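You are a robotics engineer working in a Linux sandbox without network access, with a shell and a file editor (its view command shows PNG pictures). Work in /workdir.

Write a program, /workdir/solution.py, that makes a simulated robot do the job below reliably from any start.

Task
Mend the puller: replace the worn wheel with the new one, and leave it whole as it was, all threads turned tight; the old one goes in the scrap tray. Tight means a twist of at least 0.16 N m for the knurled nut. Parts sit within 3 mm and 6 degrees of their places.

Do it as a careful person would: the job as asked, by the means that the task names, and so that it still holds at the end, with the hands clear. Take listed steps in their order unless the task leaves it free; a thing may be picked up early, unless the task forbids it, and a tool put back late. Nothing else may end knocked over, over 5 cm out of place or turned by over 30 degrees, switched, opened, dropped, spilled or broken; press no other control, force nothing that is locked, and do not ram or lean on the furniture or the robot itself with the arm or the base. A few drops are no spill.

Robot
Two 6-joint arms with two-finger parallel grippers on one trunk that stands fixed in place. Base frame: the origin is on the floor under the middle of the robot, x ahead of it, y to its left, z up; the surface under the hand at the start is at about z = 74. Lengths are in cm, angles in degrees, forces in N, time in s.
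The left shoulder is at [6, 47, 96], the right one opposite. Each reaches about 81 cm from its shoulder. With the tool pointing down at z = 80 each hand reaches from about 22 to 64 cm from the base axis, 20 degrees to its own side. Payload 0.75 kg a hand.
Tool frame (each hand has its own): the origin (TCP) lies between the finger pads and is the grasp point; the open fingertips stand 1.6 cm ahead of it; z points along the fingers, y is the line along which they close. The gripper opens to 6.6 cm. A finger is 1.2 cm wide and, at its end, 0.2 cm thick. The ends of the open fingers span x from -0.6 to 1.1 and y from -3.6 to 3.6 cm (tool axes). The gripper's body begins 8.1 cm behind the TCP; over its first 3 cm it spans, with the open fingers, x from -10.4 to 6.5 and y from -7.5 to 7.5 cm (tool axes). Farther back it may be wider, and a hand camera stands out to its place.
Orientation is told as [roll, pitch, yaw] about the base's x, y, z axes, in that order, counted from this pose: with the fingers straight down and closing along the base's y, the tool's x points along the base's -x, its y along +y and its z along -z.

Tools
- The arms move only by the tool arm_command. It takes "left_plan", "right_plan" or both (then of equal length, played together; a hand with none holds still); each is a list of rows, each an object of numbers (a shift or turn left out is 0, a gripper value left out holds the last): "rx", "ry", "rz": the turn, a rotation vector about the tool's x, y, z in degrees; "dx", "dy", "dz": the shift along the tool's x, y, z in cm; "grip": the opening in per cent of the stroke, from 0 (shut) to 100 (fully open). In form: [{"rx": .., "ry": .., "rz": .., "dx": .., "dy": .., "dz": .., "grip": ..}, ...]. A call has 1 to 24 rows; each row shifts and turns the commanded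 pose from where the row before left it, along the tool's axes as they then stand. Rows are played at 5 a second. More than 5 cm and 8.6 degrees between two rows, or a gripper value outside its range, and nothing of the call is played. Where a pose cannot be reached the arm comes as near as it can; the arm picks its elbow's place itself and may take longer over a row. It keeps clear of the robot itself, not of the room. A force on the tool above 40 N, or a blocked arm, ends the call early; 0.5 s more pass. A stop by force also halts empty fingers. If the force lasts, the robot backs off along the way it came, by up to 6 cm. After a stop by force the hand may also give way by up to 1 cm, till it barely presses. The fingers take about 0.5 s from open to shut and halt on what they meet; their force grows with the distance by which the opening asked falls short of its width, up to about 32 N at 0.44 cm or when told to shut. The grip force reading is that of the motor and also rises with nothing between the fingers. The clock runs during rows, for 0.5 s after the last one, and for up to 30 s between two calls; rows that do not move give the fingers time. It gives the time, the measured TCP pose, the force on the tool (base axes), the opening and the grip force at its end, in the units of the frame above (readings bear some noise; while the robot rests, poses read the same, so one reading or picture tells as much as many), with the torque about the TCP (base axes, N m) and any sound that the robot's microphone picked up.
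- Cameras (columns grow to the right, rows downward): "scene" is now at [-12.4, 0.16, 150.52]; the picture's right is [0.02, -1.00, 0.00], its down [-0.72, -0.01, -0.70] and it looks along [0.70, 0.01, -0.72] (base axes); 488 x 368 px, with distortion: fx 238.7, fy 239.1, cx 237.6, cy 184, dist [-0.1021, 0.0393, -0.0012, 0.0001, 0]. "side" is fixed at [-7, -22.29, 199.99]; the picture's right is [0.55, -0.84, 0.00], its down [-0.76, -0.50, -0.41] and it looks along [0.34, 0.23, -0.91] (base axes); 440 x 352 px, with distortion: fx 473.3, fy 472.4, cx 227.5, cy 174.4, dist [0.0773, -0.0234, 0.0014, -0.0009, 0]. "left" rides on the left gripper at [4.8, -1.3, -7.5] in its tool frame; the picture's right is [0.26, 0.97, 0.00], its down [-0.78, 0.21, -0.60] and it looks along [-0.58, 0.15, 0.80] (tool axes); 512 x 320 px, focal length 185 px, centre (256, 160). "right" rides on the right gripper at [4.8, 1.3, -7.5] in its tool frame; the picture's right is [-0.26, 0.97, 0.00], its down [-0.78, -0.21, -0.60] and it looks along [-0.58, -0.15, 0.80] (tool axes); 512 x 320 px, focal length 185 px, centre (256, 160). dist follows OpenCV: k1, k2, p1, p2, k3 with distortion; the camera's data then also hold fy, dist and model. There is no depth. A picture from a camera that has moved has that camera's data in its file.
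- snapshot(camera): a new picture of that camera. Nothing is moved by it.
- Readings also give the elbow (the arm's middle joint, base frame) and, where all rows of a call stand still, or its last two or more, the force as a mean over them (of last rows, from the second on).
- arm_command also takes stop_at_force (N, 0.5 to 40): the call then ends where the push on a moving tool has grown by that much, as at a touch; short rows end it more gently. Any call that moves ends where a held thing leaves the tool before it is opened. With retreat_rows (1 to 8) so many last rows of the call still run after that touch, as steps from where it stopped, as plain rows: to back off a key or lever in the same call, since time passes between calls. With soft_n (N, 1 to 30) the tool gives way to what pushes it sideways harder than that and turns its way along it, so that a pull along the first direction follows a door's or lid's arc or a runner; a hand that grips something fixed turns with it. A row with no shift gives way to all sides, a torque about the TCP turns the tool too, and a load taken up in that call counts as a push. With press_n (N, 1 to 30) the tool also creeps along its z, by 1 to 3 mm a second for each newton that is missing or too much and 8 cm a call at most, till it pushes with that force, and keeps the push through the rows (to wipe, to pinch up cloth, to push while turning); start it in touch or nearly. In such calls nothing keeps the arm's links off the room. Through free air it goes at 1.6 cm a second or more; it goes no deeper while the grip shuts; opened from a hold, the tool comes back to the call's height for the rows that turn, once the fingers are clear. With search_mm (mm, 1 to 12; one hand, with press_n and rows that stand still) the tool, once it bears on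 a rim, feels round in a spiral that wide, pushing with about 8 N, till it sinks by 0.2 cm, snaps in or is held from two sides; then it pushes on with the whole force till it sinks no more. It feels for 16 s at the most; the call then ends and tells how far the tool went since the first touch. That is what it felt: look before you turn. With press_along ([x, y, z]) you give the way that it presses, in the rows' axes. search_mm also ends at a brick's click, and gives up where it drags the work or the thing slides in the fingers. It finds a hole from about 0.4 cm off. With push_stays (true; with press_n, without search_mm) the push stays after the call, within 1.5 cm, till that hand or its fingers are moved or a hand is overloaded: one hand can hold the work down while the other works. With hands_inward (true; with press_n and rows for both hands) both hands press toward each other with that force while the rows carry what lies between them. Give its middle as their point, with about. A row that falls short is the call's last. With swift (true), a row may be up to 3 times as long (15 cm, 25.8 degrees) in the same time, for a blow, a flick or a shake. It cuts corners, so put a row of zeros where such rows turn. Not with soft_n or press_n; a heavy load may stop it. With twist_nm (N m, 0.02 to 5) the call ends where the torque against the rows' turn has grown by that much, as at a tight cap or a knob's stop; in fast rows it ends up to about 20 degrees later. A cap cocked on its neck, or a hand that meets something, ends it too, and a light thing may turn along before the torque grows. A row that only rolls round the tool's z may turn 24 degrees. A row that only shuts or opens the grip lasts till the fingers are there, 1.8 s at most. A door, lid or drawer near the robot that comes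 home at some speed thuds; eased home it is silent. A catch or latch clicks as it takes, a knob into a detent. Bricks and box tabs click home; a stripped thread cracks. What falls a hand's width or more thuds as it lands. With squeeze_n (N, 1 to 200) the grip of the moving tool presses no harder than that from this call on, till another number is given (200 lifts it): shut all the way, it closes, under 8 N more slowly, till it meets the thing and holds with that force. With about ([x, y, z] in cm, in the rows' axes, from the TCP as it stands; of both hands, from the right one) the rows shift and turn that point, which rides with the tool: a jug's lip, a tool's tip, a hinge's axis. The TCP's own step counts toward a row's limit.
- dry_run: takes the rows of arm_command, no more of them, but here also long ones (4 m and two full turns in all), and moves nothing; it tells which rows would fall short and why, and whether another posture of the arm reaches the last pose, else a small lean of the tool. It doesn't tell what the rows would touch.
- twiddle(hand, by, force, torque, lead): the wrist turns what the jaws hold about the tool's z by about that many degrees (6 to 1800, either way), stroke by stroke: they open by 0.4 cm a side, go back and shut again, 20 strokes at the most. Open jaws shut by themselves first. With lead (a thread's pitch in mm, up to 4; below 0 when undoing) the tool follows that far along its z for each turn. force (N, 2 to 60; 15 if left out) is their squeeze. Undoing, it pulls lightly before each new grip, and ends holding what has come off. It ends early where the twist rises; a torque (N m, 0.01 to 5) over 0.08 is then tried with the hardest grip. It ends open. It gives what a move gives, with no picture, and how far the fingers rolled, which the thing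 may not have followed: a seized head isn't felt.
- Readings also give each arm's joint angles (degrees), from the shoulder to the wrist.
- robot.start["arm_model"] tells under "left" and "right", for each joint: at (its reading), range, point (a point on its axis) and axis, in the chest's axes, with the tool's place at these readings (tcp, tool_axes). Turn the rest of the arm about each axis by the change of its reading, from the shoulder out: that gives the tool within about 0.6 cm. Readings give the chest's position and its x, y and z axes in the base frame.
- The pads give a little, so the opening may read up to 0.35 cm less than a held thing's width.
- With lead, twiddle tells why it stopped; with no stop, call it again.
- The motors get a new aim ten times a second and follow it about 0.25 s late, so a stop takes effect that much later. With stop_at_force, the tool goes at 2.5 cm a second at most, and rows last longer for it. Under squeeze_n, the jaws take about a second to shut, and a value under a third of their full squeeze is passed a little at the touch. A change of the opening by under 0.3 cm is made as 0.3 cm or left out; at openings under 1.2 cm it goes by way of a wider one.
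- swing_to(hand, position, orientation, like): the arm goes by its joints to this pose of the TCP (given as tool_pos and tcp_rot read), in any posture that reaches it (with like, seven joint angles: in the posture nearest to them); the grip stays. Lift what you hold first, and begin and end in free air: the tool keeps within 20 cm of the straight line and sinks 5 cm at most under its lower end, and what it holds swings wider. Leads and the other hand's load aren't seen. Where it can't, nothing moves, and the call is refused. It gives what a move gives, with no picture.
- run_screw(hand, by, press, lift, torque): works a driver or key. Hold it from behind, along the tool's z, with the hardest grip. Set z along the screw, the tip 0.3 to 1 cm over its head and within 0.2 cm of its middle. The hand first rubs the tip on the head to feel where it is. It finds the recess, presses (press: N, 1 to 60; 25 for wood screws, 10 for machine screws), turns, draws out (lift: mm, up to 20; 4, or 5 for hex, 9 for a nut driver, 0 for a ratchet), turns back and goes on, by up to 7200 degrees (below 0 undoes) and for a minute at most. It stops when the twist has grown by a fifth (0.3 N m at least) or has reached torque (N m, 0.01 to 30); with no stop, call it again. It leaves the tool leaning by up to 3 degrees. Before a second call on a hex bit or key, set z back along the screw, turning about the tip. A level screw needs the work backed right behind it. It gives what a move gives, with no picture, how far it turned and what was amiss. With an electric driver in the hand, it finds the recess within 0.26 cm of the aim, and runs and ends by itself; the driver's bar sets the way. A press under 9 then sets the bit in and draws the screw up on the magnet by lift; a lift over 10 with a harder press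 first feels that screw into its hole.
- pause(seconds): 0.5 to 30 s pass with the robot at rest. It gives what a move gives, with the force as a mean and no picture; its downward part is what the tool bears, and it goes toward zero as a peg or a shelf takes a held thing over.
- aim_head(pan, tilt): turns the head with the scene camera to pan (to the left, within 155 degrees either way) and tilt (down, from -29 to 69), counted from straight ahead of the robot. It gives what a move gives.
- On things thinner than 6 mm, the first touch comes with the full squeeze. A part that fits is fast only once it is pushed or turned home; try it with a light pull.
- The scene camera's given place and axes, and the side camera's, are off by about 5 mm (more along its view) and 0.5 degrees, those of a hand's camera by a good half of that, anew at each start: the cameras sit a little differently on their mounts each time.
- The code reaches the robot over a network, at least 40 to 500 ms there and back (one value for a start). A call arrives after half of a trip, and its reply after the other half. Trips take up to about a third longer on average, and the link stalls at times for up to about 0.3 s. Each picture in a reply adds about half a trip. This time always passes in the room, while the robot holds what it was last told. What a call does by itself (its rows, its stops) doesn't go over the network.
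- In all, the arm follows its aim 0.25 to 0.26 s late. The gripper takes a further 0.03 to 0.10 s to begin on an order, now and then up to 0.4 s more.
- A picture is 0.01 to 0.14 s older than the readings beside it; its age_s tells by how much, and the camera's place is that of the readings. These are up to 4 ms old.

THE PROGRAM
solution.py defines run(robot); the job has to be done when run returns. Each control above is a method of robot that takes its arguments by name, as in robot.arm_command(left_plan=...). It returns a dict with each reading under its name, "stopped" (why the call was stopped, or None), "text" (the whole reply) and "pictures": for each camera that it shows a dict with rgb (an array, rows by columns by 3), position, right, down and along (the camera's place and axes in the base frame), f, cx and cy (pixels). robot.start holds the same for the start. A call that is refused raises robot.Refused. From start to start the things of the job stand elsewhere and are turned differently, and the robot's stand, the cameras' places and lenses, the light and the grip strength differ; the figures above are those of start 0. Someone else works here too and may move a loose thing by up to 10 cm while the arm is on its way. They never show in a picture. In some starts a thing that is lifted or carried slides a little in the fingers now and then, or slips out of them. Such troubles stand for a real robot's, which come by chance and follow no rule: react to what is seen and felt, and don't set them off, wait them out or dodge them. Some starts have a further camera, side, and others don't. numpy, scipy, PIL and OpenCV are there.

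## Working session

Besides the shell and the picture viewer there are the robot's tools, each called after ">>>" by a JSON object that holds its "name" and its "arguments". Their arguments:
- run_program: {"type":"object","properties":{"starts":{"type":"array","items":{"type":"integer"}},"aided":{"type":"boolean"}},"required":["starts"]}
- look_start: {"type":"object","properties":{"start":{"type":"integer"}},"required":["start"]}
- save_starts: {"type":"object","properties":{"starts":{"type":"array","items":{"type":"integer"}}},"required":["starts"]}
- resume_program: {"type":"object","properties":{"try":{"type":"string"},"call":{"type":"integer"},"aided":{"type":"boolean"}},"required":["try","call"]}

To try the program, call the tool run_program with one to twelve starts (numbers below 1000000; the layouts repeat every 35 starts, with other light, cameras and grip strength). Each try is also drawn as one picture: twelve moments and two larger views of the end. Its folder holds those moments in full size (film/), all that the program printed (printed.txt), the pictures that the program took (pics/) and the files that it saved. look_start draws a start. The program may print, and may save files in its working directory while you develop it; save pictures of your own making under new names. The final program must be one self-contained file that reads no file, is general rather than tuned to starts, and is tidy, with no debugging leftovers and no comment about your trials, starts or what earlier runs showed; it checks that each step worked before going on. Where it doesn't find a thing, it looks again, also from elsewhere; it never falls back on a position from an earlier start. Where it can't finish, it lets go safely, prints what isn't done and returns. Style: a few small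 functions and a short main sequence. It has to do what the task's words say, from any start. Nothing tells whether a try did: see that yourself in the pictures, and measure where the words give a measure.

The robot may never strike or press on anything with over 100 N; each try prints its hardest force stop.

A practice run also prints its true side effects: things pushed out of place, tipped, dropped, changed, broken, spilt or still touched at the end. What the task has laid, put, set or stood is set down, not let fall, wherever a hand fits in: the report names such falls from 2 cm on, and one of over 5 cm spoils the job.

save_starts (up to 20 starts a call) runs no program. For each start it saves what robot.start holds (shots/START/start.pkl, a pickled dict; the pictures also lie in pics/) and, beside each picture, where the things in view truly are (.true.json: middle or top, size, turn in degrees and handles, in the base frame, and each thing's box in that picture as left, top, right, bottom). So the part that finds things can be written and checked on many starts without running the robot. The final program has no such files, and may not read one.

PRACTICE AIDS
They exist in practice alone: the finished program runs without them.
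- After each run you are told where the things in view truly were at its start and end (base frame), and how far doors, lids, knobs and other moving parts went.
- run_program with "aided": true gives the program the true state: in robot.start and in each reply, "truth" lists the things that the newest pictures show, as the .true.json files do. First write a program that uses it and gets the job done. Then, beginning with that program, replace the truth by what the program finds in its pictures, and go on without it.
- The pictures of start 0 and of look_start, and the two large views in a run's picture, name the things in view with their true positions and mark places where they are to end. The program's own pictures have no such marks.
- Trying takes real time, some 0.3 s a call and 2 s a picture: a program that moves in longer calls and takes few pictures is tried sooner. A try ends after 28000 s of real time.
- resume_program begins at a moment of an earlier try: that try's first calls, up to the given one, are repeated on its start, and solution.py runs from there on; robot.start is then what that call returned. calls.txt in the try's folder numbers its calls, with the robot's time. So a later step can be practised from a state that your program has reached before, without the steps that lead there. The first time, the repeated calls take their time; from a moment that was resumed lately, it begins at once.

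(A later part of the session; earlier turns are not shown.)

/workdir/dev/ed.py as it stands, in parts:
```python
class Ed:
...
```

```bash
cd /workdir; sed -n 800,1170p dev/main.py; cat dev/tail.py; cat mk.sh
```

```text
def check_seated(arm, bench):
    """Draw the open hand back and see that the stack's top part sits in its place."""
    name, seat = bench.stack[-1], SEATS[len(bench.stack) - 1]
    arm.go(stand_off(arm.pose()), stand_off(arm.pose()) @ frame((2.5, 0, 0)), step=1.5)
    picture = arm.sight(bench)
    height = picture and height_on_shaft(picture, bench, name, seat)
    if not height or abs(height - seat) > 0.45:
        raise Setback(f'the {name} is not seen in its place')


def locate(arm, bench, name, reach):
    """Find a loose part with the hand's camera near where it was last seen."""
    picture, rejected = arm.look(), []
    for within in (2, reach, reach, reach):
        rough = bench.spot_part(picture, name, bench.loose[name], within, rejected)
        if rough is not None:
            pose, share = fit_part(picture, name, frame(bench.ground(rough)), (0.5, 0.5, 0.1, 0.5, 0.5), 1.3)
            if share > (0.55 if within == 2 else 0.65):
                bench.loose[name] = bench.ground(pose[:3, 3])
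                return True
            rejected += [rough] * (within > 2)
    return False


def close_on(arm, name, foot, squeeze=FIRM):
    arm.grip(0, squeeze)
    if abs(arm.width + 0.1 - 2 * SHAPES[name].body[2]) > 0.35:
        raise Setback(f'the fingers did not close on the {name}')
    arm.held, arm.load, arm.askew = name, inv(arm.pose()) @ frame(foot), False
    arm.load[1, 3] = 0


def let_go(arm):
    arm.held = None
    arm.grip(STROKE)


def reach_stack(arm, bench, grasp):
    arm.travel(stand_off(grasp))
    if not arm.sight(bench):
        raise Setback('the stack does not look as it should')
    arm.go(backed(grasp, 2.5))
    arm.sight(bench, 0)
    arm.go(backed(grasp, 1), step=1)
    arm.settle(grasp)


def slide(arm, bench, planned, z, lag):
    """Move the load along the shaft to a height; if it lags so far, a twist to and fro frees it. Gives its lag."""
    goal = carrying(arm, bench.axis + z * UP, planned)
    arm.go(goal, step=0.6)
    if abs(way(arm.pose(), goal)[2]) > lag:
        arm.go(*(frame(bench.axis, turn(a * UP)) @ frame(-bench.axis) @ arm.pose() for a in (8, -8, 0)))
    return abs(way(arm.pose(), goal)[2])


def take_off(arm, bench, name, lean, swing):
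    """Slide the top part off the shaft, held so lightly that it can right itself instead of jamming."""
    foot = bench.seat(len(bench.stack) - 1)
    grasp = grasp_pose(arm, foot, lean, swing)
    reach_stack(arm, bench, grasp)
    close_on(arm, name, foot, GENTLE)
    bench.stack.pop()
    slide(arm, bench, grasp, foot[2] - TABLE + 1.5, 1.0)
    arm.go(carrying(arm, bench.axis + (TIP + 2) * UP, grasp), step=1.5)
    arm.grip(0)


def pick_up(arm, bench, name, lean, swing):
    def grasp():
        return grasp_pose(arm, bench.loose[name], lean, swing)
    planned = bench.loose[name]
    for go, back, reach in ((arm.travel, 11, 12), (arm.go, 4, 2)):
        go(backed(grasp(), back))
        if not locate(arm, bench, name, reach) or norm(bench.loose[name] - planned) > 2.5:
            raise Setback(f'the {name} is not where it was')
    arm.go(backed(grasp(), 1.5), step=1)
    arm.settle(grasp())
    close_on(arm, name, bench.loose[name])
    del bench.loose[name]
    arm.go(raised(arm.pose(), 3), step=1)


def lay_down(arm, bench, foot, planned):
    name = arm.held
    arm.travel(carrying(arm, foot + 4.5 * UP, planned))
    picture = arm.look()
    if name == 'worn wheel':
        tray = bench.spot_tray(picture, foot, 12)
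        if tray is None or norm((tray[:3, 3] - foot)[:2]) > 2:
            raise Setback('the tray is not where it was')
    arm.go(carrying(arm, foot + 1.2 * UP, planned), step=1.2)
    arm.move(carrying(arm, foot - 0.15 * UP, planned), step=0.5)
    reached = (arm.pose() @ arm.load)[:3, 3]
    if reached[2] > foot[2] + 1:
        bench.room[norm(bench.spots - foot, axis=1) < 6] = 0
        raise Setback(f'something lies where the {name} was to go')
    if arm.force[2] > 10:
        arm.move(raised(arm.pose(), 0.2))
    bench.loose[name] = bench.ground(reached)
    let_go(arm)
    arm.go(backed(arm.pose(), 7), step=1.5)
    if not locate(arm, bench, name, 3):
        raise Setback(f'the {name} is not seen where it was laid')


def line_up(arm, bench, planned):
    """Bring the load just over the shaft's tip; gives the hand's pose for any height of the load."""
    def at(z):
        return carrying(arm, bench.axis + z * UP, planned)
    arm.travel(backed(at(5.5), 12 / -planned[2, 2]) @ frame((2.5, 0, 0)))
    if not arm.sight(bench):
        raise Setback('the stack does not look as it should')
    arm.go(at(TIP + 2.5))
    arm.sight(bench)
    if arm.askew:
        raise Setback(f'the {arm.held} sits askew in the fingers')
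    arm.go(at(TIP + 1.3), step=0.6)
    arm.settle(at(TIP + 0.45))
    return at


def put_on(arm, bench, planned):
    name, seat = arm.held, SEATS[len(bench.stack)]
    line_up(arm, bench, planned)
    arm.grip(0, GENTLE - 2)
    for z in [z for z in (12.7, 11.4, 10.4, 9.2) if z > seat + 1.3] + [seat + 1, seat - 0.2]:
        if not any(slide(arm, bench, planned, z, 0.35 + 0.3 * (z < seat)) < 0.7 for _ in range(3)):
            raise Setback(f'the {name} does not slide down the shaft')
    let_go(arm)
    bench.stack.append(name)
    check_seated(arm, bench)


# ---------------------------------------------------------------- the nut

def nut_follows(arm, by):
    """Pull at the held nut while turning it a little; tells whether it comes along.

    A short way may be the fingers sliding on it: only a loose nut then goes back under a push.
    """
    before = arm.pose()
    arm.push(-7, 16, by)
    after = arm.pose()
    moved = norm(way(before, after)[:3])
    if 0.35 < moved < 1.2:
        arm.push(4, 8)
        return way(after, arm.pose())[2] < -0.25
    return moved >= 1.2


def regrip_nut(arm, bench, lean, height, roll):
    """Open, roll the hand back to this side of its range, and grip the nut again."""
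    let_go(arm)
    arm.roll_to(roll)
    arm.settle(rolled(grasp_pose(arm, bench.axis + max(height - 0.15, SEATS[4]) * UP, lean, 0), roll))
    close_on(arm, 'nut', bench.axis + height * UP)


def unscrew(arm, bench, lean):
    """Turn the nut off in strokes; ends holding it over the shaft."""
    reach_stack(arm, bench, grasp_pose(arm, bench.axis + bench.nut_height * UP, lean, 0))
    for _ in range(14):
        regrip_nut(arm, bench, lean, bench.nut_height, SWEEP / 2)
        arm.roll_to(15 - SWEEP / 2)
        bench.nut_height = min(bench.nut_height + PITCH * SWEEP / 360, THREAD_START)
        if nut_follows(arm, -15):
            arm.go(raised(arm.pose(), max(TRAVEL - arm.pose()[2, 3], 0.5)), step=1)
            bench.stack.pop()
            arm.roll_to(0)
            return
    let_go(arm)
    raise Stuck('the nut does not come off')


def start_nut(arm, bench, planned):
    """Press the nut onto the thread and turn it a little; it is let go only once it withstands a pull."""
    at = line_up(arm, bench, planned)
    arm.go(at(THREAD_START + 0.1), step=0.3)
    arm.push(6, 12)
    arm.roll_to(SWEEP / 2 - 15, press_n=5)
    if nut_follows(arm, 15):
        raise Setback('the nut did not catch the thread')
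    bench.stack.append('nut')


def twist_tight(arm):
    """Turn on by small steps; tells whether the twist got to its mark."""
    for _ in range(12):
        if arm.roll_angle(arm.q) > 169:
            break
        arm.send([{'rz': 3.0}, {'dx': 0.0}])
        if -arm.torque @ arm.pose()[:3, 2] > TIGHT:
            return True
    return False


def tighten(arm, bench, lean):
    for stroke in range(12):
        regrip_nut(arm, bench, lean, SEATS[4] + 0.25, -SWEEP / 2)
        if stroke == 0:
            arm.push(6, 6)
        if not arm.roll_to(SWEEP / 2, step=13.7, twist_nm=0.2) and twist_tight(arm):
            let_go(arm)
            arm.roll_to(0)
            return check_seated(arm, bench)
    let_go(arm)
    raise Stuck('the nut does not get tight')


# ---------------------------------------------------------------- the steps of the job

def hands_for(bench, name):
    """The (arm, lean) with which a part can be handled at the shaft; with no name, all of them."""
    return [nut_hand(bench)] if name == 'nut' else [(arm, lean) for arm in bench.arms for lean in range(0, 41, 10)]


def fetch(bench, name, targets, hands, limit=500):
    """Get a part into a hand, from wherever it is; gives the plan for its way on, or None if there is none."""
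    if bench.working and bench.working.held:
        return plan(bench, name, None, targets, [(bench.working, bench.working.lean)])
    stacked = name in bench.stack
    how = plan(bench, name, bench.seat(len(bench.stack) - 1) if stacked else bench.loose[name], targets, hands, limit)
    if how:
        call_up(how.arm, bench)
        how.arm.lean = how.lean
        if stacked and name == 'nut':
            unscrew(how.arm, bench, how.lean)
        else:
            (take_off if stacked else pick_up)(how.arm, bench, name, how.lean, how.swing)
    return how


def set_aside(bench, name, spots, hands):
    how = fetch(bench, name, spots, hands)
    if how is None:
        raise Stuck(f'the {name} or a place for it is out of reach')
    lay_down(how.arm, bench, how.foot, how.end)


def remove(bench, name):
    """Take a part off the stack: the worn wheel goes in the tray, any other on a free spot of the bench."""
    if name == 'worn wheel' and not (name in bench.loose and bench.in_tray(bench.loose[name])):
        set_aside(bench, name, [(bench.ground(bench.tray[:3, 3]), 0)], hands_for(bench, name))
    elif name not in bench.loose:
        set_aside(bench, name, parking(bench, name), hands_for(bench, name))


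def shift(bench, name, seat):
    """Move a part that lies or is held awkwardly to a spot from where a hand can bring it to its seat."""
    how = plan(bench, name, None, seat, hands_for(bench, name))
    if how is None:
        raise Stuck(f'the place of the {name} is out of reach')
    spots = [(spot, cost + best_grasp(how.arm, bench, name, [(spot, 0)], how.lean)[0])
             for spot, cost in parking(bench, name)]
    set_aside(bench, name, spots, hands_for(bench, None))


def install(bench, name):
    """Put a part on the stack; the nut is turned tight."""
    arm, lean = nut_hand(bench)
    if name not in bench.stack:
        seat = [(bench.seat(len(bench.stack)), 0)]
        askew = bench.working.held and bench.working.askew
        how = None if askew else fetch(bench, name, seat, hands_for(bench, name), 18)
        if how is None:
            shift(bench, name, seat)
            how = fetch(bench, name, seat, hands_for(bench, name))
        if how is None:
            raise Setback(f'the {name} cannot be brought to the shaft from where it lies')
        (start_nut if name == 'nut' else put_on)(how.arm, bench, how.end)
    elif name == 'nut':
        call_up(arm, bench)
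        reach_stack(arm, bench, grasp_pose(arm, bench.axis + THREAD_START * UP, lean, 0))
    if name == 'nut':
        tighten(arm, bench, lean)


def on_shaft(arm, bench, name):
    """Look at the puller; tells whether this part is on top of its stack."""
    seat = SEATS[len(bench.stack)] + 0.5 * (name == 'nut')
    for pose in viewpoints(arm, bench.axis):
        arm.travel(pose)
        picture = arm.sight(bench, 14)
        if picture:
            return not arm.held and height_on_shaft(picture, bench, name, seat) is not None
    raise Stuck('the puller does not look as it should')


def search(arm, bench, name):
    """Look for a loose part from several sides, farther and farther round its last place."""
    for pose, reach in zip(viewpoints(arm, bench.loose[name]), (12, 12, 12, 22, 22, 30)):
        arm.travel(pose)
        if locate(arm, bench, name, reach):
            return
    raise Stuck(f'the {name} is not to be found')


def recover(bench, name):
    """After a setback: bring the hand clear and find out where the part and the tray are."""
    arm = bench.working
    arm.troubles.append(arm.pose())
    last = bench.ground(arm.pose()[:3, 3])
    if name in bench.stack:
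        bench.stack.remove(name)
        arm.held = None
    if arm.held:
        arm.move(raised(arm.pose(), max(TRAVEL - arm.pose()[2, 3], 0)), step=1.5)
        arm.grip(0)
    else:
        let_go(arm)
        arm.move(stand_off(arm.pose()))
    if name not in bench.loose and on_shaft(arm, bench, name):
        bench.stack.append(name)
    elif not arm.held:
        bench.loose.setdefault(name, last)
        search(arm, bench, name)
    if name == 'worn wheel':
        tray = bench.spot_tray(bench.snapshot(), bench.tray[:3, 3], 14)
        bench.tray = bench.tray if tray is None else tray


def persist(step, name, bench):
    """Do a step; after a setback, take stock and try it again."""
    for attempt in range(7):
        try:
            if attempt:
                recover(bench, name)
            return step(bench, name)
        except Setback as setback:
            print(f'Setback: {setback}.')
    raise Stuck(f'the {name} could not be moved')


def withdraw(bench):
    """Set down whatever is still held and bring the hands clear."""
    arm = bench.working
    try:
        if arm.held:
            arm.move(raised(arm.pose(), max(TRAVEL - arm.pose()[2, 3], 0)), step=1.5)
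            set_aside(bench, arm.held, parking(bench, arm.held), [])
        let_go(arm)
        arm.move(stand_off(arm.pose()))
        arm.rest()
    except (Setback, Stuck, bench.robot.Refused) as trouble:
        print(f'The hand could not be brought clear: {trouble}.')


def run(robot):
    try:
        bench = Bench(robot)
    except Stuck as trouble:
        return print(f'Nothing is done: {trouble}.')
    above = bench.stack[bench.stack.index('worn wheel') + 1:]
    steps = [(remove, name) for name in above[::-1] + ['worn wheel']]
    steps += [(install, name) for name in ['new wheel'] + above]
    try:
        while steps:
            persist(*steps[0], bench)
            del steps[0]
        print('The puller is mended and the worn wheel lies in the scrap tray.')
    except (Stuck, robot.Refused) as trouble:
        print(f'Stopped: {trouble}. Not done:', ', '.join(f'{step.__name__} the {name}' for step, name in steps))
    if bench.working:
        withdraw(bench)


# ======== development logging
import pickle, traceback, functools
np.set_printoptions(precision=2, suppress=True, linewidth=200)
_F = open('log.txt', 'w'); _S = dict(n=0, clock=0, truth=None, axis=np.zeros(3), last={}); _P = []
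def _log(*a): print('%3d %4.0f' % (_S['n'], _S['clock']), *a, file=_F, flush=True)
def _short(v):
    if isinstance(v, Arm): return v.side
    if isinstance(v, (Bench, Picture)): return ''
    if isinstance(v, np.ndarray): return str(v[:3, 3] if v.shape == (4, 4) else v)
    if isinstance(v, (tuple, list)): return '(' + ','.join(_short(x) for x in v[:6]) + ')' if len(v) < 8 else '[%d]' % len(v)
    if isinstance(v, float): return '%.2f' % v
    return str(v)
def _wrap(name, when):
    f = globals()[name]
    def g(*a, **k):
        if when == 'in': _log('==', name, *map(_short, a))
        r = f(*a, **k)
        if when == 'out': _log('  ', name, *[x for x in a if isinstance(x, str)], '->', _short(r))
        return r
    globals()[name] = g
for _n in 'take_off unscrew pick_up lay_down put_on start_nut tighten recover search'.split(): _wrap(_n, 'in')
for _n in 'plan fit_part height_on_shaft'.split(): _wrap(_n, 'out')
_print = print
def print(*a, **k):
    if 'file' not in k: _log('PRINT', *a)
    _print(*a, **k)
_push = Arm.push
def _pu(self, f, n, *a):
    z = self.pose()[2, 3]; _push(self, f, n, *a); r = self.pose()[2, 3] - z; _log('   push', f, 'rose %.2f' % r, 'at', self.pose()[:3, 3] - _S['axis'], 'F', self.force); return r
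Arm.push = _pu
_fit = fit
def fit(*a, **k):
    r = _fit(*a, **k)
    if len(r[0]) == 3: _log('   fit%d share %.2f' % (len(r[0]), r[2]), r[0])
    return r
_fp = fit_puller
def fit_puller(*a, **k):
    r = _fp(*a, **k); _log('   fit9 share %.2f' % r[2], r[0]); return r
_match = match
def match(*a, **k):
    r = _match(*a, **k); _log('   match %.2f' % r[1], r[0][:3, 3]); return r
_move = Arm.move
def _m(self, *g, **k):
    r = _move(self, *g, **k); w = way(g[-1], self.pose())
    _log('  ', self.side[0], 'move', g[-1][:3, 3] - _S['axis'], 'miss', w[:3], '%.1f' % norm(w[3:]), 'F', self.force, 'w %.2f' % self.width); return r
Arm.move = _m
_snap = Arm.snapshot
def _s(self):
    p = _snap(self); _P.append(dict(n=_S['n'], data=_S['pic'], pose=self.pose(), mount=self.mount, width=self.width, held=self.held, load=self.load, truth=_S['truth'], stack=list(_S['bench'].stack), puller=_S['bench'].puller))
    if self.held: _log('   held est', (self.pose() @ self.load)[:3, 3] - _S['axis'], 'load', self.load[:3, 3])
    return p
Arm.snapshot = _s
_survey = Bench.survey
def _sv(self, p):
    r = _survey(self, p); _S['axis'] = self.axis; _S['bench'] = self; _log('survey', r, self.axis, self.loose, self.tray[:3, 3] if r else None); return r
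Bench.survey = _sv
class _Robot:
    def __init__(s, r): s.r, s.start, s.Refused = r, r.start, r.Refused
    def __getattr__(s, name):
        def call(**k):
            if 'bench' in _S and hasattr(_S['bench'], 'spots'):
                b = _S['bench']
                _CK[_S['n']] = pickle.dumps(({x: v for x, v in b.__dict__.items() if x not in ('robot', 'arms', 'working')}, [{x: v for x, v in a.__dict__.items() if x != 'robot'} for a in b.arms], b.working and b.working.side, _S.get('c0')))
            r = getattr(s.r, name)(**k); _S['n'] += 1; _S['clock'] = r.get('clock', _S['clock'])
            if name == 'snapshot':
                _S['pic'] = r['pictures'][k['camera']]; _S['truth'] = T = r.get('truth') or []
                out = []
                for t in T:
                    if t['name'] == 'knurled nut' and 'c0' not in _S: _S['c0'] = np.array(t['centre'][:2] + [74.])
                for t in T:
                    if 'centre' in t and any(w in t['name'] for w in ('wheel', 'nut', 'pulley', 'sleeve', 'tray')):
                        key = (t['name'], tuple(t['centre']), t['tilt'], t['yaw'] if 'nut' in t['name'] else 0)
                        if key not in _S['last']:
                            _S['last'][key] = 1; out.append('%s %s tilt %s yaw %s' % (t['name'], np.r_[t['centre'][:2], t['centre'][2] - t['size'][2] / 2] - _S.get('c0', 0), t['tilt'], t['yaw']))
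                if out: _log('   TRUE', '; '.join(out))
            else:
                odd = [l[:170] for l in r['text'].split('\n') if any(w in l for w in ('stopped', 'out of reach', 'sound', 'heard', 'would'))]
                if odd: _log('   !!', odd)
                rows = k.get('left_plan') or k.get('right_plan') or [{}]; side = 'left' if 'left_plan' in k else 'right'
                if 'grip' in rows[0]: _log('   grip', round(rows[0]['grip']), r[side + '_width'], r[side + '_finger_force'])
                elif 'rz' in rows[0] and 'dx' not in rows[0] and 'press_along' not in k: _log('   roll', round(sum(x.get('rz', 0) for x in rows)), r[side + '_torque'], r[side + '_ft_force'], 'j6', r[side + '_joint angles'][-1], 'z', r[side + '_tool_pos'][2])
            return r
        return call
_CK = {}
def _restore(robot, name, n):
    d, arms, working, c0 = pickle.loads(pickle.load(open('/workdir/runs/%s/ck.pkl' % name, 'rb'))[n])
    b = Bench.__new__(Bench); b.__dict__.update(d); b.robot = robot; b.arms = []
    for x in arms:
        a = Arm.__new__(Arm); a.__dict__.update(x); a.robot = robot; b.arms.append(a)
    b.working = next((a for a in b.arms if a.side == working), None)
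    _S.update(n=n, bench=b, axis=b.axis)
    if c0 is not None: _S['c0'] = c0
    return b
_run = run
def run(robot):
    try: _run(_Robot(robot))
    except Exception: _log(traceback.format_exc()); print(traceback.format_exc().split('\n')[-2])
    for p in _P: p['data'] = {k: v for k, v in p['data'].items() if k != 'rgb'}
    pickle.dump(_P, open('log.pkl', 'wb')); pickle.dump(_CK, open('ck.pkl', 'wb'))
cd /workdir; cat dev/main.py dev/tail.py $1 > solution.py; python3 -m py_compile solution.py
```

```bash
cd /workdir; python3 - <<'E'
import sys
sys.path.insert(0,'/workdir/dev')
from ed import Ed
e=Ed()
e("norm((tray[:3, 3] - foot)[:2]) > 2:","norm((tray[:3, 3] - foot)[:2]) > 2.8:")
E
grep -n "2.8:" dev/main.py; cat dev/ed.py; cat sm2.py; cp dev/main.py solution.py; cp dev/main.py dev/main_v30.py; awk 'length>120' solution.py | wc -l; python3 -m pyflakes solution.py; ls runs | tail -30
```

```text
889:        if tray is None or norm((tray[:3, 3] - foot)[:2]) > 2.8:
class Ed:
    def __init__(s,f='/workdir/dev/main.py'): s.f=f; s.s=open(f).read()
    def __call__(s,a,b):
        assert s.s.count(a)==1,(s.s.count(a),a)
        s.s=s.s.replace(a,b); open(s.f,'w').write(s.s)
    def between(s,a,b,new):
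        assert s.s.count(a)==1,(s.s.count(a),a)
        i=s.s.index(a); j=s.s.index(b,i+len(a)) if b else len(s.s)
        s.s=s.s[:i]+new+s.s[j:]; open(s.f,'w').write(s.s)
"""short summary: setbacks, drops (true pose after), final"""
import sys,glob,re,numpy as np
for d in sorted(glob.glob('/workdir/runs/%s_*'%sys.argv[1]),key=lambda s:int(s.split('start')[-1])):
    L=open(d+'/log.txt').read().split('\n'); out=[]; step=''
    F=[np.linalg.norm(np.array(re.findall(r'F \[(.*?)\]',l)[0].split(),float)) for l in L if ' move ' in l]
    tw=[re.findall(r'\[(.*?)\]',l)[0].split(',')[2].strip() for l in L if 'roll 3 ' in l]
    for i,l in enumerate(L):
        if '== ' in l and 'recover' not in l and 'search' not in l: step=l.split('== ')[1].split()[0]
        if 'PRINT' in l and 'is mended' not in l: out.append('%s %s: %s'%(l.split()[0],step,l.split('PRINT ')[1].replace('Setback: ','')[:60]))
        if '!!' in l and 'torque grew' not in l and 'left the tool' not in l: out.append(l.split()[0]+' !!'+l.split('!!')[1][:110])
        if 'TRUE' in l:
            for t in l.split('TRUE')[1].split(';'):
                if int(float(t.split('tilt')[1].split()[0]))>12: out.append(l.split()[0]+' TILT'+t)
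        if 'Error' in l or l.startswith('<run'): out.append(l[:150])
    print('##',d.split('/')[-1],'t',L[-2].split()[1],'F%.0f'%max(F+[0]),'tw',tw[-1:], ' | '.join(out[:9]))
0
028_start14
028_start15
028_start16
028_start17
028_start18
028_start19
029_start0
029_start10
029_start21
029_start22
029_start23
029_start25
029_start28
029_start29
029_start30
029_start31
029_start33
029_start34
030_start33
030_start36
030_start37
030_start38
030_start39
030_start40
030_start41
030_start42
030_start43
030_start44
030_start45
030_start46
python3.13: No module named pyflakes
```

>>> {"name": "run_program", "arguments": {"starts": [47,48,49,50,51,52,53,54,55,56], "aided": false}}

```text
start 47: the program ran to its end; ended at 545 s after 333 calls; force stops 1, the hardest at 40 N; side effects: none; picture: runs/031_start47/film.png
truly, at the start (base frame, cm): wheel middle [31.7, 20.0, 75.1], turned -45.0 degrees; wheel middle [43.5, 5.5, 83.1], turned -90.0 degrees; toothed pulley middle [43.5, 5.5, 85.2], turned -90.0 degrees; knurled nut middle [43.5, 5.5, 87.3], turned -90.0 degrees; worn wheel middle [43.5, 5.5, 78.5], turned -90.0 degrees; scrap tray top [44.5, -9.7, 74.4], turned -90.0 degrees; binding thread cone middle [33.5, -24.2, 82.4], turned -40.0 degrees; binding thread cone middle [46.0, -24.2, 82.4], turned 10.0 degrees; scrap tray middle [44.5, -9.7, 75.5], turned -90.0 degrees; binding thread cone middle [58.5, -24.2, 82.4], turned -90.0 degrees; square post middle [55.0, -34.7, 86.6], turned -90.0 degrees; puller leaflet middle [67.8, 4.5, 87.3], turned -97.0 degrees; square post middle [61.0, -34.7, 86.6], turned -90.0 degrees; door lever middle [76.4, 46.1, 102.1], turned to -0.0 degrees (shut 0.0, open 40.0)
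truly, at the end (base frame, cm): wheel middle [43.5, 5.5, 78.5], turned -17.0 degrees; spacer sleeve middle [43.5, 5.5, 80.8], turned -171.0 degrees; wheel middle [43.5, 5.5, 83.1], turned -89.0 degrees; toothed pulley middle [43.5, 5.5, 85.2], turned -80.0 degrees; knurled nut middle [43.5, 5.5, 87.3], turned 137.0 degrees; worn wheel middle [44.9, -9.7, 75.5], turned -107.0 degrees; scrap tray top [44.5, -9.7, 74.4], turned -90.0 degrees; binding thread cone middle [33.5, -24.2, 82.4], turned -40.0 degrees; binding thread cone middle [46.0, -24.2, 82.4], turned 10.0 degrees; square post middle [55.0, -34.7, 86.6], turned -90.0 degrees; thread guide bar middle [32.0, -53.2, 75.8], turned -90.0 degrees; bar rest middle [32.0, -53.2, 74.7], turned -90.0 degrees; square post middle [61.0, -34.7, 86.6], turned -90.0 degrees; binding thread cone middle [58.5, -24.2, 82.4], turned -90.0 degrees; thread stand foot middle [45.0, -53.2, 79.7], turned -90.0 degrees
truly, parts that move: door lever turns from 0 (shut) to 40 (open) degrees: -0 at the start, -0 to -0 on the way, -0 at the end
Setback: the right arm was held up on its way.
Setback: the worn wheel slipped out of the fingers.
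Setback: the sleeve is not where it was.
The puller is mended and the worn wheel lies in the scrap tray.

start 48: the program ran to its end; ended at 562 s after 329 calls; force stops 0; side effects: none; picture: runs/031_start48/film.png
truly, at the start (base frame, cm): wheel middle [45.3, 13.3, 75.1], turned -21.0 degrees; wheel middle [38.5, 0.5, 83.1], turned -90.0 degrees; toothed pulley middle [38.5, 0.5, 85.2], turned -90.0 degrees; knurled nut middle [38.5, 0.5, 87.3], turned -90.0 degrees; worn wheel middle [38.5, 0.5, 78.5], turned -90.0 degrees; scrap tray top [39.5, -14.7, 74.4], turned -90.0 degrees; binding thread cone middle [28.5, -29.2, 82.4], turned -40.0 degrees; binding thread cone middle [41.0, -29.2, 82.4], turned 10.0 degrees; scrap tray middle [39.5, -14.7, 75.5], turned -90.0 degrees; binding thread cone middle [53.5, -29.2, 82.4], turned -90.0 degrees; square post middle [50.0, -39.7, 86.6], turned -90.0 degrees
truly, at the end (base frame, cm): wheel middle [38.5, 0.5, 78.5], turned -8.0 degrees; spacer sleeve middle [38.5, 0.5, 80.8], turned -94.0 degrees; wheel middle [38.5, 0.5, 83.1], turned -133.0 degrees; toothed pulley middle [38.5, 0.5, 85.2], turned -125.0 degrees; knurled nut middle [38.5, 0.5, 87.3], turned 46.0 degrees; worn wheel middle [39.8, -14.6, 75.5], turned -129.0 degrees; scrap tray top [39.6, -14.6, 74.4], turned -90.0 degrees; binding thread cone middle [28.5, -29.2, 82.4], turned -40.0 degrees; binding thread cone middle [41.0, -29.2, 82.4], turned 10.0 degrees; square post middle [50.0, -39.7, 86.6], turned -90.0 degrees; square post middle [56.0, -39.7, 86.6], turned -90.0 degrees; binding thread cone middle [53.5, -29.2, 82.4], turned -90.0 degrees; thread guide bar middle [27.0, -58.2, 75.8], turned -90.0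 degrees; scrap tray middle [39.6, -14.6, 75.5], turned -90.0 degrees; bar rest middle [27.0, -58.2, 74.7], turned -90.0 degrees; post holder middle [53.0, -39.7, 75.6], turned 0.0 degrees
Setback: the wheel slipped out of the fingers.
Setback: the sleeve slipped out of the fingers.
The puller is mended and the worn wheel lies in the scrap tray.

start 49: the program ran to its end; ended at 581 s after 330 calls; force stops 1, the hardest at 40 N; side effects: none; picture: runs/031_start49/film.png
truly, at the start (base frame, cm): wheel middle [38.0, 18.4, 75.1], turned 82.0 degrees; wheel middle [43.5, 5.5, 83.1], turned -90.0 degrees; toothed pulley middle [43.5, 5.5, 85.2], turned -90.0 degrees; knurled nut middle [43.5, 5.5, 87.3], turned -90.0 degrees; worn wheel middle [43.5, 5.5, 78.5], turned -90.0 degrees; scrap tray top [44.5, -9.7, 74.4], turned -90.0 degrees; binding thread cone middle [33.5, -24.2, 82.4], turned -40.0 degrees; binding thread cone middle [46.0, -24.2, 82.4], turned 10.0 degrees; scrap tray middle [44.5, -9.7, 75.5], turned -90.0 degrees; binding thread cone middle [58.5, -24.2, 82.4], turned -90.0 degrees; square post middle [55.0, -34.7, 86.6], turned -90.0 degrees; square post middle [61.0, -34.7, 86.6], turned -90.0 degrees; puller leaflet middle [71.1, 4.9, 87.3], turned -93.0 degrees
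truly, at the end (base frame, cm): wheel middle [43.5, 5.5, 78.5], turned 166.0 degrees; spacer sleeve middle [43.5, 5.5, 80.8], turned -5.0 degrees; wheel middle [43.5, 5.5, 83.1], turned -89.0 degrees; toothed pulley middle [43.5, 5.5, 85.2], turned -90.0 degrees; knurled nut middle [43.5, 5.5, 87.3], turned 143.0 degrees; worn wheel middle [44.6, -9.7, 75.5], turned -152.0 degrees; scrap tray top [44.7, -9.4, 74.4], turned -90.0 degrees; binding thread cone middle [33.5, -24.2, 82.4], turned -40.0 degrees; binding thread cone middle [46.0, -24.2, 82.4], turned 10.0 degrees; square post middle [55.0, -34.7, 86.6], turned -90.0 degrees; thread guide bar middle [32.0, -53.2, 75.8], turned -90.0 degrees; bar rest middle [32.0, -53.2, 74.7], turned -90.0 degrees; square post middle [61.0, -34.7, 86.6], turned -90.0 degrees; binding thread cone middle [58.5, -24.2, 82.4], turned -90.0 degrees; thread stand foot middle [45.0, -53.2, 79.7], turned -90.0 degrees
Setback: the right arm was held up on its way.
Setback: the nut did not catch the thread.
The puller is mended and the worn wheel lies in the scrap tray.

start 50: the program ran to its end; ended at 542 s after 322 calls; force stops 0; side effects: none; picture: runs/031_start50/film.png
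truly, at the start (base frame, cm): wheel middle [32.1, 18.7, 75.1], turned -45.0 degrees; wheel middle [43.5, 5.5, 83.1], turned -90.0 degrees; toothed pulley middle [43.5, 5.5, 85.2], turned -90.0 degrees; knurled nut middle [43.5, 5.5, 87.3], turned -90.0 degrees; worn wheel middle [43.5, 5.5, 78.5], turned -90.0 degrees; scrap tray top [44.5, -9.7, 74.4], turned -90.0 degrees; binding thread cone middle [33.5, -24.2, 82.4], turned -40.0 degrees; binding thread cone middle [46.0, -24.2, 82.4], turned 10.0 degrees; scrap tray middle [44.5, -9.7, 75.5], turned -90.0 degrees; binding thread cone middle [58.5, -24.2, 82.4], turned -90.0 degrees; square post middle [55.0, -34.7, 86.6], turned -90.0 degrees; puller leaflet middle [65.8, 6.8, 87.3], turned -91.0 degrees; square post middle [61.0, -34.7, 86.6], turned -90.0 degrees; post holder middle [58.0, -34.7, 75.6], turned 0.0 degrees
truly, at the end (base frame, cm): wheel middle [43.5, 5.5, 78.5], turned -15.0 degrees; spacer sleeve middle [43.5, 5.5, 80.8], turned -81.0 degrees; wheel middle [43.5, 5.5, 83.1], turned -90.0 degrees; toothed pulley middle [43.5, 5.5, 85.2], turned -89.0 degrees; knurled nut middle [43.5, 5.5, 87.4], turned -176.0 degrees; worn wheel middle [44.2, -9.6, 75.5], turned -161.0 degrees; scrap tray top [44.5, -9.7, 74.4], turned -90.0 degrees; binding thread cone middle [33.5, -24.2, 82.4], turned -40.0 degrees; binding thread cone middle [46.0, -24.2, 82.4], turned 10.0 degrees; square post middle [55.0, -34.7, 86.6], turned -90.0 degrees; thread guide bar middle [32.0, -53.2, 75.8], turned -90.0 degrees; bar rest middle [32.0, -53.2, 74.7], turned -90.0 degrees; square post middle [61.0, -34.7, 86.6], turned -90.0 degrees; binding thread cone middle [58.5, -24.2, 82.4], turned -90.0 degrees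; thread stand foot middle [45.0, -53.2, 79.7], turned -90.0 degrees
Setback: the nut is not where it was.
The puller is mended and the worn wheel lies in the scrap tray.

start 51: the program ran to its end; ended at 618 s after 315 calls; force stops 0; side effects: none; picture: runs/031_start51/film.png
truly, at the start (base frame, cm): wheel middle [30.5, 1.8, 75.1], turned 163.0 degrees; spacer sleeve middle [43.5, 10.5, 80.8], turned -90.0 degrees; wheel middle [43.5, 10.5, 83.1], turned -90.0 degrees; toothed pulley middle [43.5, 10.5, 85.2], turned -90.0 degrees; knurled nut middle [43.5, 10.5, 87.3], turned -90.0 degrees; worn wheel middle [43.5, 10.5, 78.5], turned -90.0 degrees; scrap tray top [44.5, -4.7, 74.4], turned -90.0 degrees; binding thread cone middle [33.5, -19.2, 82.4], turned -40.0 degrees; binding thread cone middle [46.0, -19.2, 82.4], turned 10.0 degrees; scrap tray middle [44.5, -4.7, 75.5], turned -90.0 degrees; binding thread cone middle [58.5, -19.2, 82.4], turned -90.0 degrees; square post middle [55.0, -29.7, 86.6], turned -90.0 degrees; square post middle [61.0, -29.7, 86.6], turned -90.0 degrees; puller leaflet middle [65.2, 9.9, 87.3], turned -95.0 degrees; post holder middle [58.0, -29.7, 75.6], turned 0.0 degrees
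truly, at the end (base frame, cm): wheel middle [43.5, 10.5, 78.5], turned 165.0 degrees; spacer sleeve middle [43.5, 10.5, 80.8], turned -97.0 degrees; wheel middle [43.5, 10.5, 83.1], turned -60.0 degrees; toothed pulley middle [43.5, 10.5, 85.2], turned -76.0 degrees; knurled nut middle [43.5, 10.5, 87.4], turned 131.0 degrees; worn wheel middle [44.6, -4.1, 75.5], turned -16.0 degrees; scrap tray top [44.4, -4.5, 74.4], turned -89.0 degrees; binding thread cone middle [33.5, -19.2, 82.4], turned -40.0 degrees; binding thread cone middle [46.0, -19.2, 82.4], turned 10.0 degrees; square post middle [55.0, -29.7, 86.6], turned -90.0 degrees; thread guide bar middle [32.0, -48.2, 75.8], turned -90.0 degrees; bar rest middle [32.0, -48.2, 74.7], turned -90.0 degrees; square post middle [61.0, -29.7, 86.6], turned -90.0 degrees; thread stand foot middle [45.0, -48.2, 79.7], turned -90.0 degrees; binding thread cone middle [58.5, -19.2, 82.4], turned -90.0 degrees
Setback: the wheel slipped out of the fingers.
The puller is mended and the worn wheel lies in the scrap tray.

start 52: the program ran to its end; ended at 603 s after 321 calls; force stops 0; side effects: none; picture: runs/031_start52/film.png
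truly, at the start (base frame, cm): wheel middle [31.4, 15.1, 75.1], turned 12.0 degrees; wheel middle [43.5, 5.5, 83.1], turned -90.0 degrees; toothed pulley middle [43.5, 5.5, 85.2], turned -90.0 degrees; knurled nut middle [43.5, 5.5, 87.3], turned -90.0 degrees; worn wheel middle [43.5, 5.5, 78.5], turned -90.0 degrees; scrap tray top [44.5, -9.7, 74.4], turned -90.0 degrees; binding thread cone middle [33.5, -24.2, 82.4], turned -40.0 degrees; binding thread cone middle [46.0, -24.2, 82.4], turned 10.0 degrees; scrap tray middle [44.5, -9.7, 75.5], turned -90.0 degrees; binding thread cone middle [58.5, -24.2, 82.4], turned -90.0 degrees; square post middle [55.0, -34.7, 86.6], turned -90.0 degrees
truly, at the end (base frame, cm): wheel middle [43.5, 5.5, 78.5], turned -1.0 degrees; spacer sleeve middle [43.5, 5.6, 80.8], turned -77.0 degrees; wheel middle [43.5, 5.6, 83.1], turned -105.0 degrees; toothed pulley middle [43.5, 5.5, 85.2], turned -90.0 degrees; knurled nut middle [43.5, 5.5, 87.4], turned 75.0 degrees; worn wheel middle [44.3, -9.8, 75.5], turned -147.0 degrees; scrap tray top [44.5, -9.7, 74.4], turned -90.0 degrees; binding thread cone middle [33.5, -24.2, 82.4], turned -40.0 degrees; binding thread cone middle [46.0, -24.2, 82.4], turned 10.0 degrees; square post middle [55.0, -34.7, 86.6], turned -90.0 degrees; thread guide bar middle [32.0, -53.2, 75.8], turned -90.0 degrees; bar rest middle [32.0, -53.2, 74.7], turned -90.0 degrees; square post middle [61.0, -34.7, 86.6], turned -90.0 degrees; binding thread cone middle [58.5, -24.2, 82.4], turned -90.0 degrees; thread stand foot middle [45.0, -53.2, 79.7], turned -90.0 degrees
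The puller is mended and the worn wheel lies in the scrap tray.

start 53: the program ran to its end; ended at 499 s after 294 calls; force stops 0; side effects: none; picture: runs/031_start53/film.png
truly, at the start (base frame, cm): wheel middle [36.1, 10.7, 75.1], turned 179.0 degrees; wheel middle [38.5, -4.5, 83.1], turned -90.0 degrees; toothed pulley middle [38.5, -4.5, 85.2], turned -90.0 degrees; knurled nut middle [38.5, -4.5, 87.3], turned -90.0 degrees; worn wheel middle [38.5, -4.5, 78.5], turned -90.0 degrees; scrap tray top [39.5, -19.7, 74.4], turned -90.0 degrees; binding thread cone middle [41.0, -34.2, 82.4], turned 10.0 degrees; binding thread cone middle [28.5, -34.2, 82.4], turned -40.0 degrees; scrap tray middle [39.5, -19.7, 75.5], turned -90.0 degrees; binding thread cone middle [53.5, -34.2, 82.4], turned -90.0 degrees; square post middle [50.0, -44.7, 86.6], turned -90.0 degrees; puller leaflet middle [57.2, -3.9, 87.3], turned -90.0 degrees; square post middle [56.0, -44.7, 86.6], turned -90.0 degrees; post holder middle [53.0, -44.7, 75.6], turned 0.0 degrees
truly, at the end (base frame, cm): wheel middle [38.5, -4.5, 78.5], turned 138.0 degrees; spacer sleeve middle [38.5, -4.5, 80.8], turned -72.0 degrees; wheel middle [38.5, -4.5, 83.1], turned -75.0 degrees; toothed pulley middle [38.5, -4.5, 85.2], turned -72.0 degrees; knurled nut middle [38.5, -4.5, 87.3], turned 156.0 degrees; worn wheel middle [39.4, -19.6, 75.5], turned -117.0 degrees; scrap tray top [39.6, -19.6, 74.4], turned -90.0 degrees; binding thread cone middle [28.5, -34.2, 82.4], turned -40.0 degrees; binding thread cone middle [41.0, -34.2, 82.4], turned 10.0 degrees; square post middle [50.0, -44.7, 86.6], turned -90.0 degrees; binding thread cone middle [53.5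, -34.2, 82.4], turned -90.0 degrees; square post middle [56.0, -44.7, 86.6], turned -90.0 degrees; scrap tray middle [39.6, -19.6, 75.5], turned -90.0 degrees; door lever middle [71.4, 36.1, 102.1], turned to -0.0 degrees (shut 0.0, open 40.0)
truly, parts that move: door lever turns from 0 (shut) to 40 (open) degrees: -0 at the start, -0 to -0 on the way, -0 at the end
The puller is mended and the worn wheel lies in the scrap tray.

start 54: the program ran to its end; ended at 226 s after 120 calls; force stops 0; side effects: none; picture: runs/031_start54/film.png
truly, at the start (base frame, cm): wheel middle [40.9, 13.5, 75.1], turned -174.0 degrees; spacer sleeve middle [38.5, 0.5, 80.8], turned -90.0 degrees; wheel middle [38.5, 0.5, 83.1], turned -90.0 degrees; toothed pulley middle [38.5, 0.5, 85.2], turned -90.0 degrees; knurled nut middle [38.5, 0.5, 87.3], turned -90.0 degrees; worn wheel middle [38.5, 0.5, 78.5], turned -90.0 degrees; scrap tray top [39.5, -14.7, 74.4], turned -90.0 degrees; binding thread cone middle [28.5, -29.2, 82.4], turned -40.0 degrees; binding thread cone middle [41.0, -29.2, 82.4], turned 10.0 degrees; scrap tray middle [39.5, -14.7, 75.5], turned -90.0 degrees; binding thread cone middle [53.5, -29.2, 82.4], turned -90.0 degrees; square post middle [50.0, -39.7, 86.6], turned -90.0 degrees
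truly, at the end (base frame, cm): wheel middle [40.9, 13.5, 75.1], turned -174.0 degrees; spacer sleeve middle [38.5, 0.5, 80.8], turned -90.0 degrees; wheel middle [38.5, 0.5, 83.1], turned -90.0 degrees; toothed pulley middle [26.7, -6.2, 76.3], turned 61.0 degrees; knurled nut middle [31.1, 15.1, 75.0], turned 42.0 degrees; worn wheel middle [38.5, 0.5, 78.5], turned -90.0 degrees; scrap tray top [39.5, -14.7, 74.4], turned -90.0 degrees; binding thread cone middle [28.5, -29.2, 82.4], turned -40.0 degrees; binding thread cone middle [41.0, -29.2, 82.4], turned 10.0 degrees; square post middle [50.0, -39.7, 86.6], turned -90.0 degrees; square post middle [56.0, -39.7, 86.6], turned -90.0 degrees; binding thread cone middle [53.5, -29.2, 82.4], turned -90.0 degrees; scrap tray middle [39.5, -14.7, 75.5], turned -90.0 degrees; thread guide bar middle [27.0, -58.2, 75.8], turned -90.0 degrees; bar rest middle [27.0, -58.2, 74.7], turned -90.0 degrees; post holder middle [53.0, -39.7, 75.6], turned 0.0 degrees
Setback: the pulley slipped out of the fingers.
Setback: the pulley slipped out of the fingers.
Stopped: the pulley is not to be found. Not done: remove the pulley, remove the wheel, remove the sleeve, remove the worn wheel, install the new wheel, install the sleeve, install the wheel, install the pulley, install the nut

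start 55: the program ran to its end; ended at 502 s after 300 calls; force stops 0; side effects: none; picture: runs/031_start55/film.png
truly, at the start (base frame, cm): wheel middle [31.4, 12.5, 75.1], turned 115.0 degrees; wheel middle [43.5, 15.5, 83.1], turned -90.0 degrees; toothed pulley middle [43.5, 15.5, 85.2], turned -90.0 degrees; knurled nut middle [43.5, 15.5, 87.3], turned -90.0 degrees; worn wheel middle [43.5, 15.5, 78.5], turned -90.0 degrees; scrap tray top [44.5, 0.3, 74.4], turned -90.0 degrees; binding thread cone middle [33.5, -14.2, 82.4], turned -40.0 degrees; binding thread cone middle [46.0, -14.2, 82.4], turned 10.0 degrees; scrap tray middle [44.5, 0.3, 75.5], turned -90.0 degrees; binding thread cone middle [58.5, -14.2, 82.4], turned -90.0 degrees; square post middle [55.0, -24.7, 86.6], turned -90.0 degrees; puller leaflet middle [65.8, 14.6, 87.3], turned -82.0 degrees; square post middle [61.0, -24.7, 86.6], turned -90.0 degrees
truly, at the end (base frame, cm): wheel middle [43.5, 15.5, 78.5], turned 8.0 degrees; spacer sleeve middle [43.5, 15.5, 80.8], turned -97.0 degrees; wheel middle [43.5, 15.5, 83.1], turned -105.0 degrees; toothed pulley middle [43.5, 15.5, 85.2], turned -124.0 degrees; knurled nut middle [43.5, 15.5, 87.4], turned 100.0 degrees; worn wheel middle [44.2, 1.1, 75.5], turned -23.0 degrees; scrap tray top [44.4, 0.6, 74.4], turned -89.0 degrees; binding thread cone middle [33.5, -14.2, 82.4], turned -40.0 degrees; thread guide bar middle [32.0, -43.2, 75.8], turned -90.0 degrees; bar rest middle [32.0, -43.2, 74.7], turned -90.0 degrees; square post middle [55.0, -24.7, 86.6], turned -90.0 degrees; binding thread cone middle [46.0, -14.2, 82.4], turned 10.0 degrees; thread stand foot middle [45.0, -43.2, 79.7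], turned -90.0 degrees; square post middle [61.0, -24.7, 86.6], turned -90.0 degrees
Setback: the sleeve is not seen in its place.
The puller is mended and the worn wheel lies in the scrap tray.

start 56: the program ran to its end; ended at 635 s after 312 calls; force stops 0; side effects: none; picture: runs/031_start56/film.png
truly, at the start (base frame, cm): wheel middle [43.3, 17.5, 75.1], turned 14.0 degrees; spacer sleeve middle [43.5, 5.5, 80.8], turned -90.0 degrees; wheel middle [43.5, 5.5, 83.1], turned -90.0 degrees; toothed pulley middle [43.5, 5.5, 85.2], turned -90.0 degrees; knurled nut middle [43.5, 5.5, 87.3], turned -90.0 degrees; worn wheel middle [43.5, 5.5, 78.5], turned -90.0 degrees; scrap tray top [44.5, -9.7, 74.4], turned -90.0 degrees; binding thread cone middle [33.5, -24.2, 82.4], turned -40.0 degrees; binding thread cone middle [46.0, -24.2, 82.4], turned 10.0 degrees; scrap tray middle [44.5, -9.7, 75.5], turned -90.0 degrees; binding thread cone middle [58.5, -24.2, 82.4], turned -90.0 degrees; square post middle [55.0, -34.7, 86.6], turned -90.0 degrees; square post middle [61.0, -34.7, 86.6], turned -90.0 degrees; puller leaflet middle [67.0, 3.9, 87.3], turned -87.0 degrees; post holder middle [58.0, -34.7, 75.6], turned 0.0 degrees; door lever middle [76.4, 46.1, 102.1], turned to -0.0 degrees (shut 0.0, open 40.0)
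truly, at the end (base frame, cm): wheel middle [43.5, 5.5, 78.5], turned -11.0 degrees; spacer sleeve middle [43.5, 5.5, 80.8], turned -109.0 degrees; wheel middle [43.5, 5.5, 83.1], turned -79.0 degrees; toothed pulley middle [43.5, 5.5, 85.2], turned -87.0 degrees; knurled nut middle [43.5, 5.5, 87.4], turned 56.0 degrees; worn wheel middle [44.4, -9.4, 75.5], turned -147.0 degrees; scrap tray top [44.7, -9.5, 74.4], turned -90.0 degrees; binding thread cone middle [33.5, -24.2, 82.4], turned -40.0 degrees; binding thread cone middle [46.0, -24.2, 82.4], turned 10.0 degrees; square post middle [55.0, -34.7, 86.6], turned -90.0 degrees; thread guide bar middle [32.0, -53.2, 75.8], turned -90.0 degrees; bar rest middle [32.0, -53.2, 74.7], turned -90.0 degrees; square post middle [61.0, -34.7, 86.6], turned -90.0 degrees; binding thread cone middle [58.5, -24.2, 82.4], turned -90.0 degrees; thread stand foot middle [45.0, -53.2, 79.7], turned -90.0 degrees
truly, parts that move: door lever turns from 0 (shut) to 40 (open) degrees: -0 at the start, -0 to -0 on the way, -0 at the end
The puller is mended and the worn wheel lies in the scrap tray.
```

```bash
cd /workdir; ls runs/031_start47 runs/031_start47/film; grep -n -i "stop" runs/031_start47/calls.txt | cut -c1-260; echo; grep -n -i "stop" runs/031_start49/calls.txt | cut -c1-260; head -5 runs/031_start47/calls.txt | cut -c1-300
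```

```text
runs/031_start47:
calls.txt
film
film.png
pics
printed.txt
solution.py

runs/031_start47/film:
00_0s.png
01_19s.png
02_43s.png
03_79s.png
04_104s.png
05_137s.png
06_173s.png
07_220s.png
08_266s.png
09_365s.png
10_451s.png
11_545s.png

1 0.1 s snapshot
2 6.0 s arm_command
3 9.0 s arm_command
4 9.1 s snapshot
5 9.2 s snapshot
```

View /workdir/runs/031_start54/film.png

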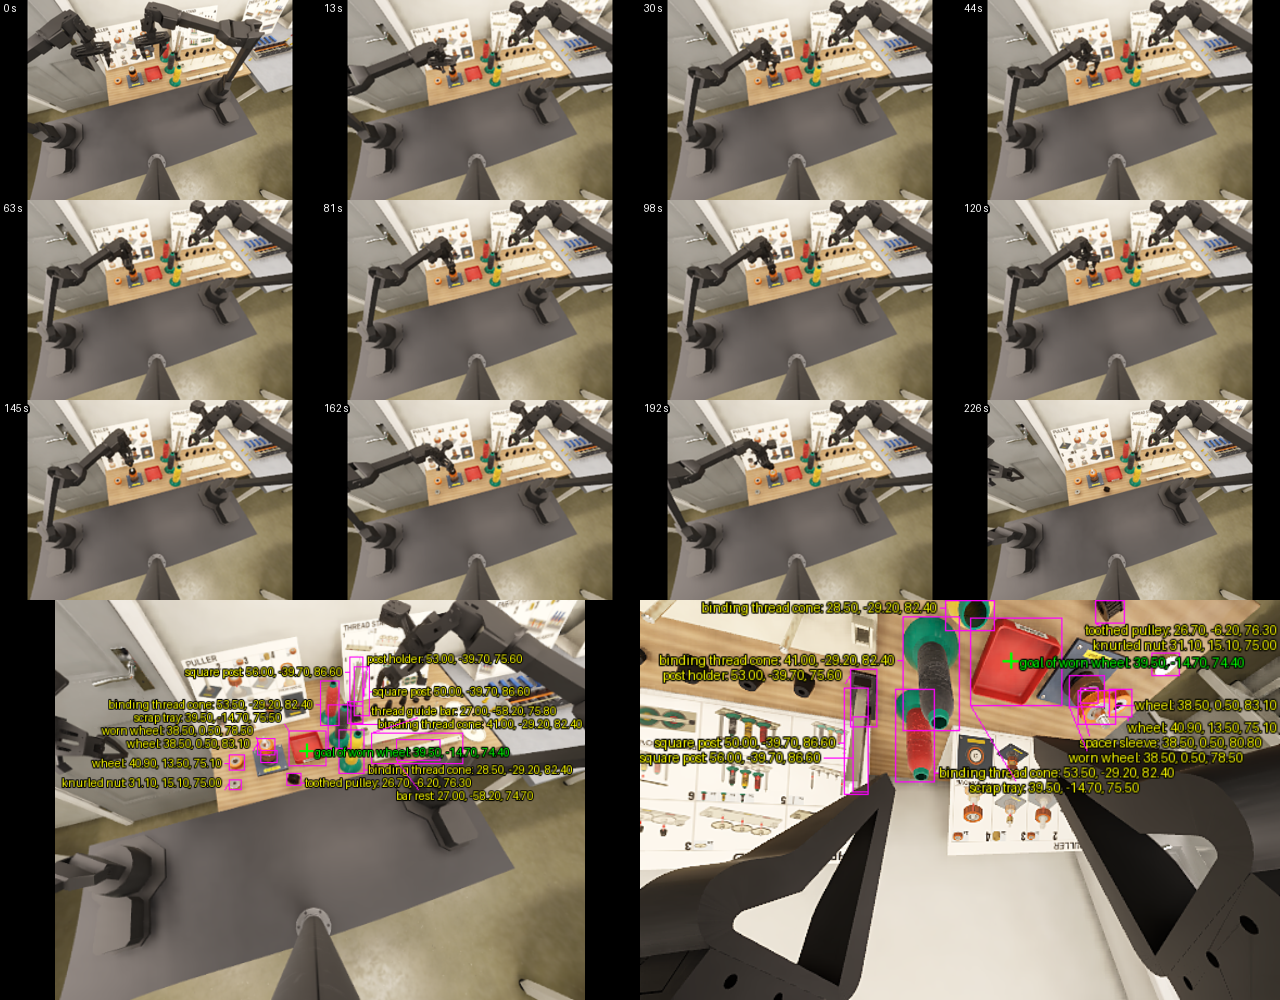

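```bash
cd /workdir; sh mk.sh; cat lg.sh
```

```text
# lg.sh run from to
awk -v a=$2 -v b=$3 '$1>=a && $1<=b' runs/$1/log.txt | grep -v "${4:-zzzz}" | cut -c1-${5:-165}
```

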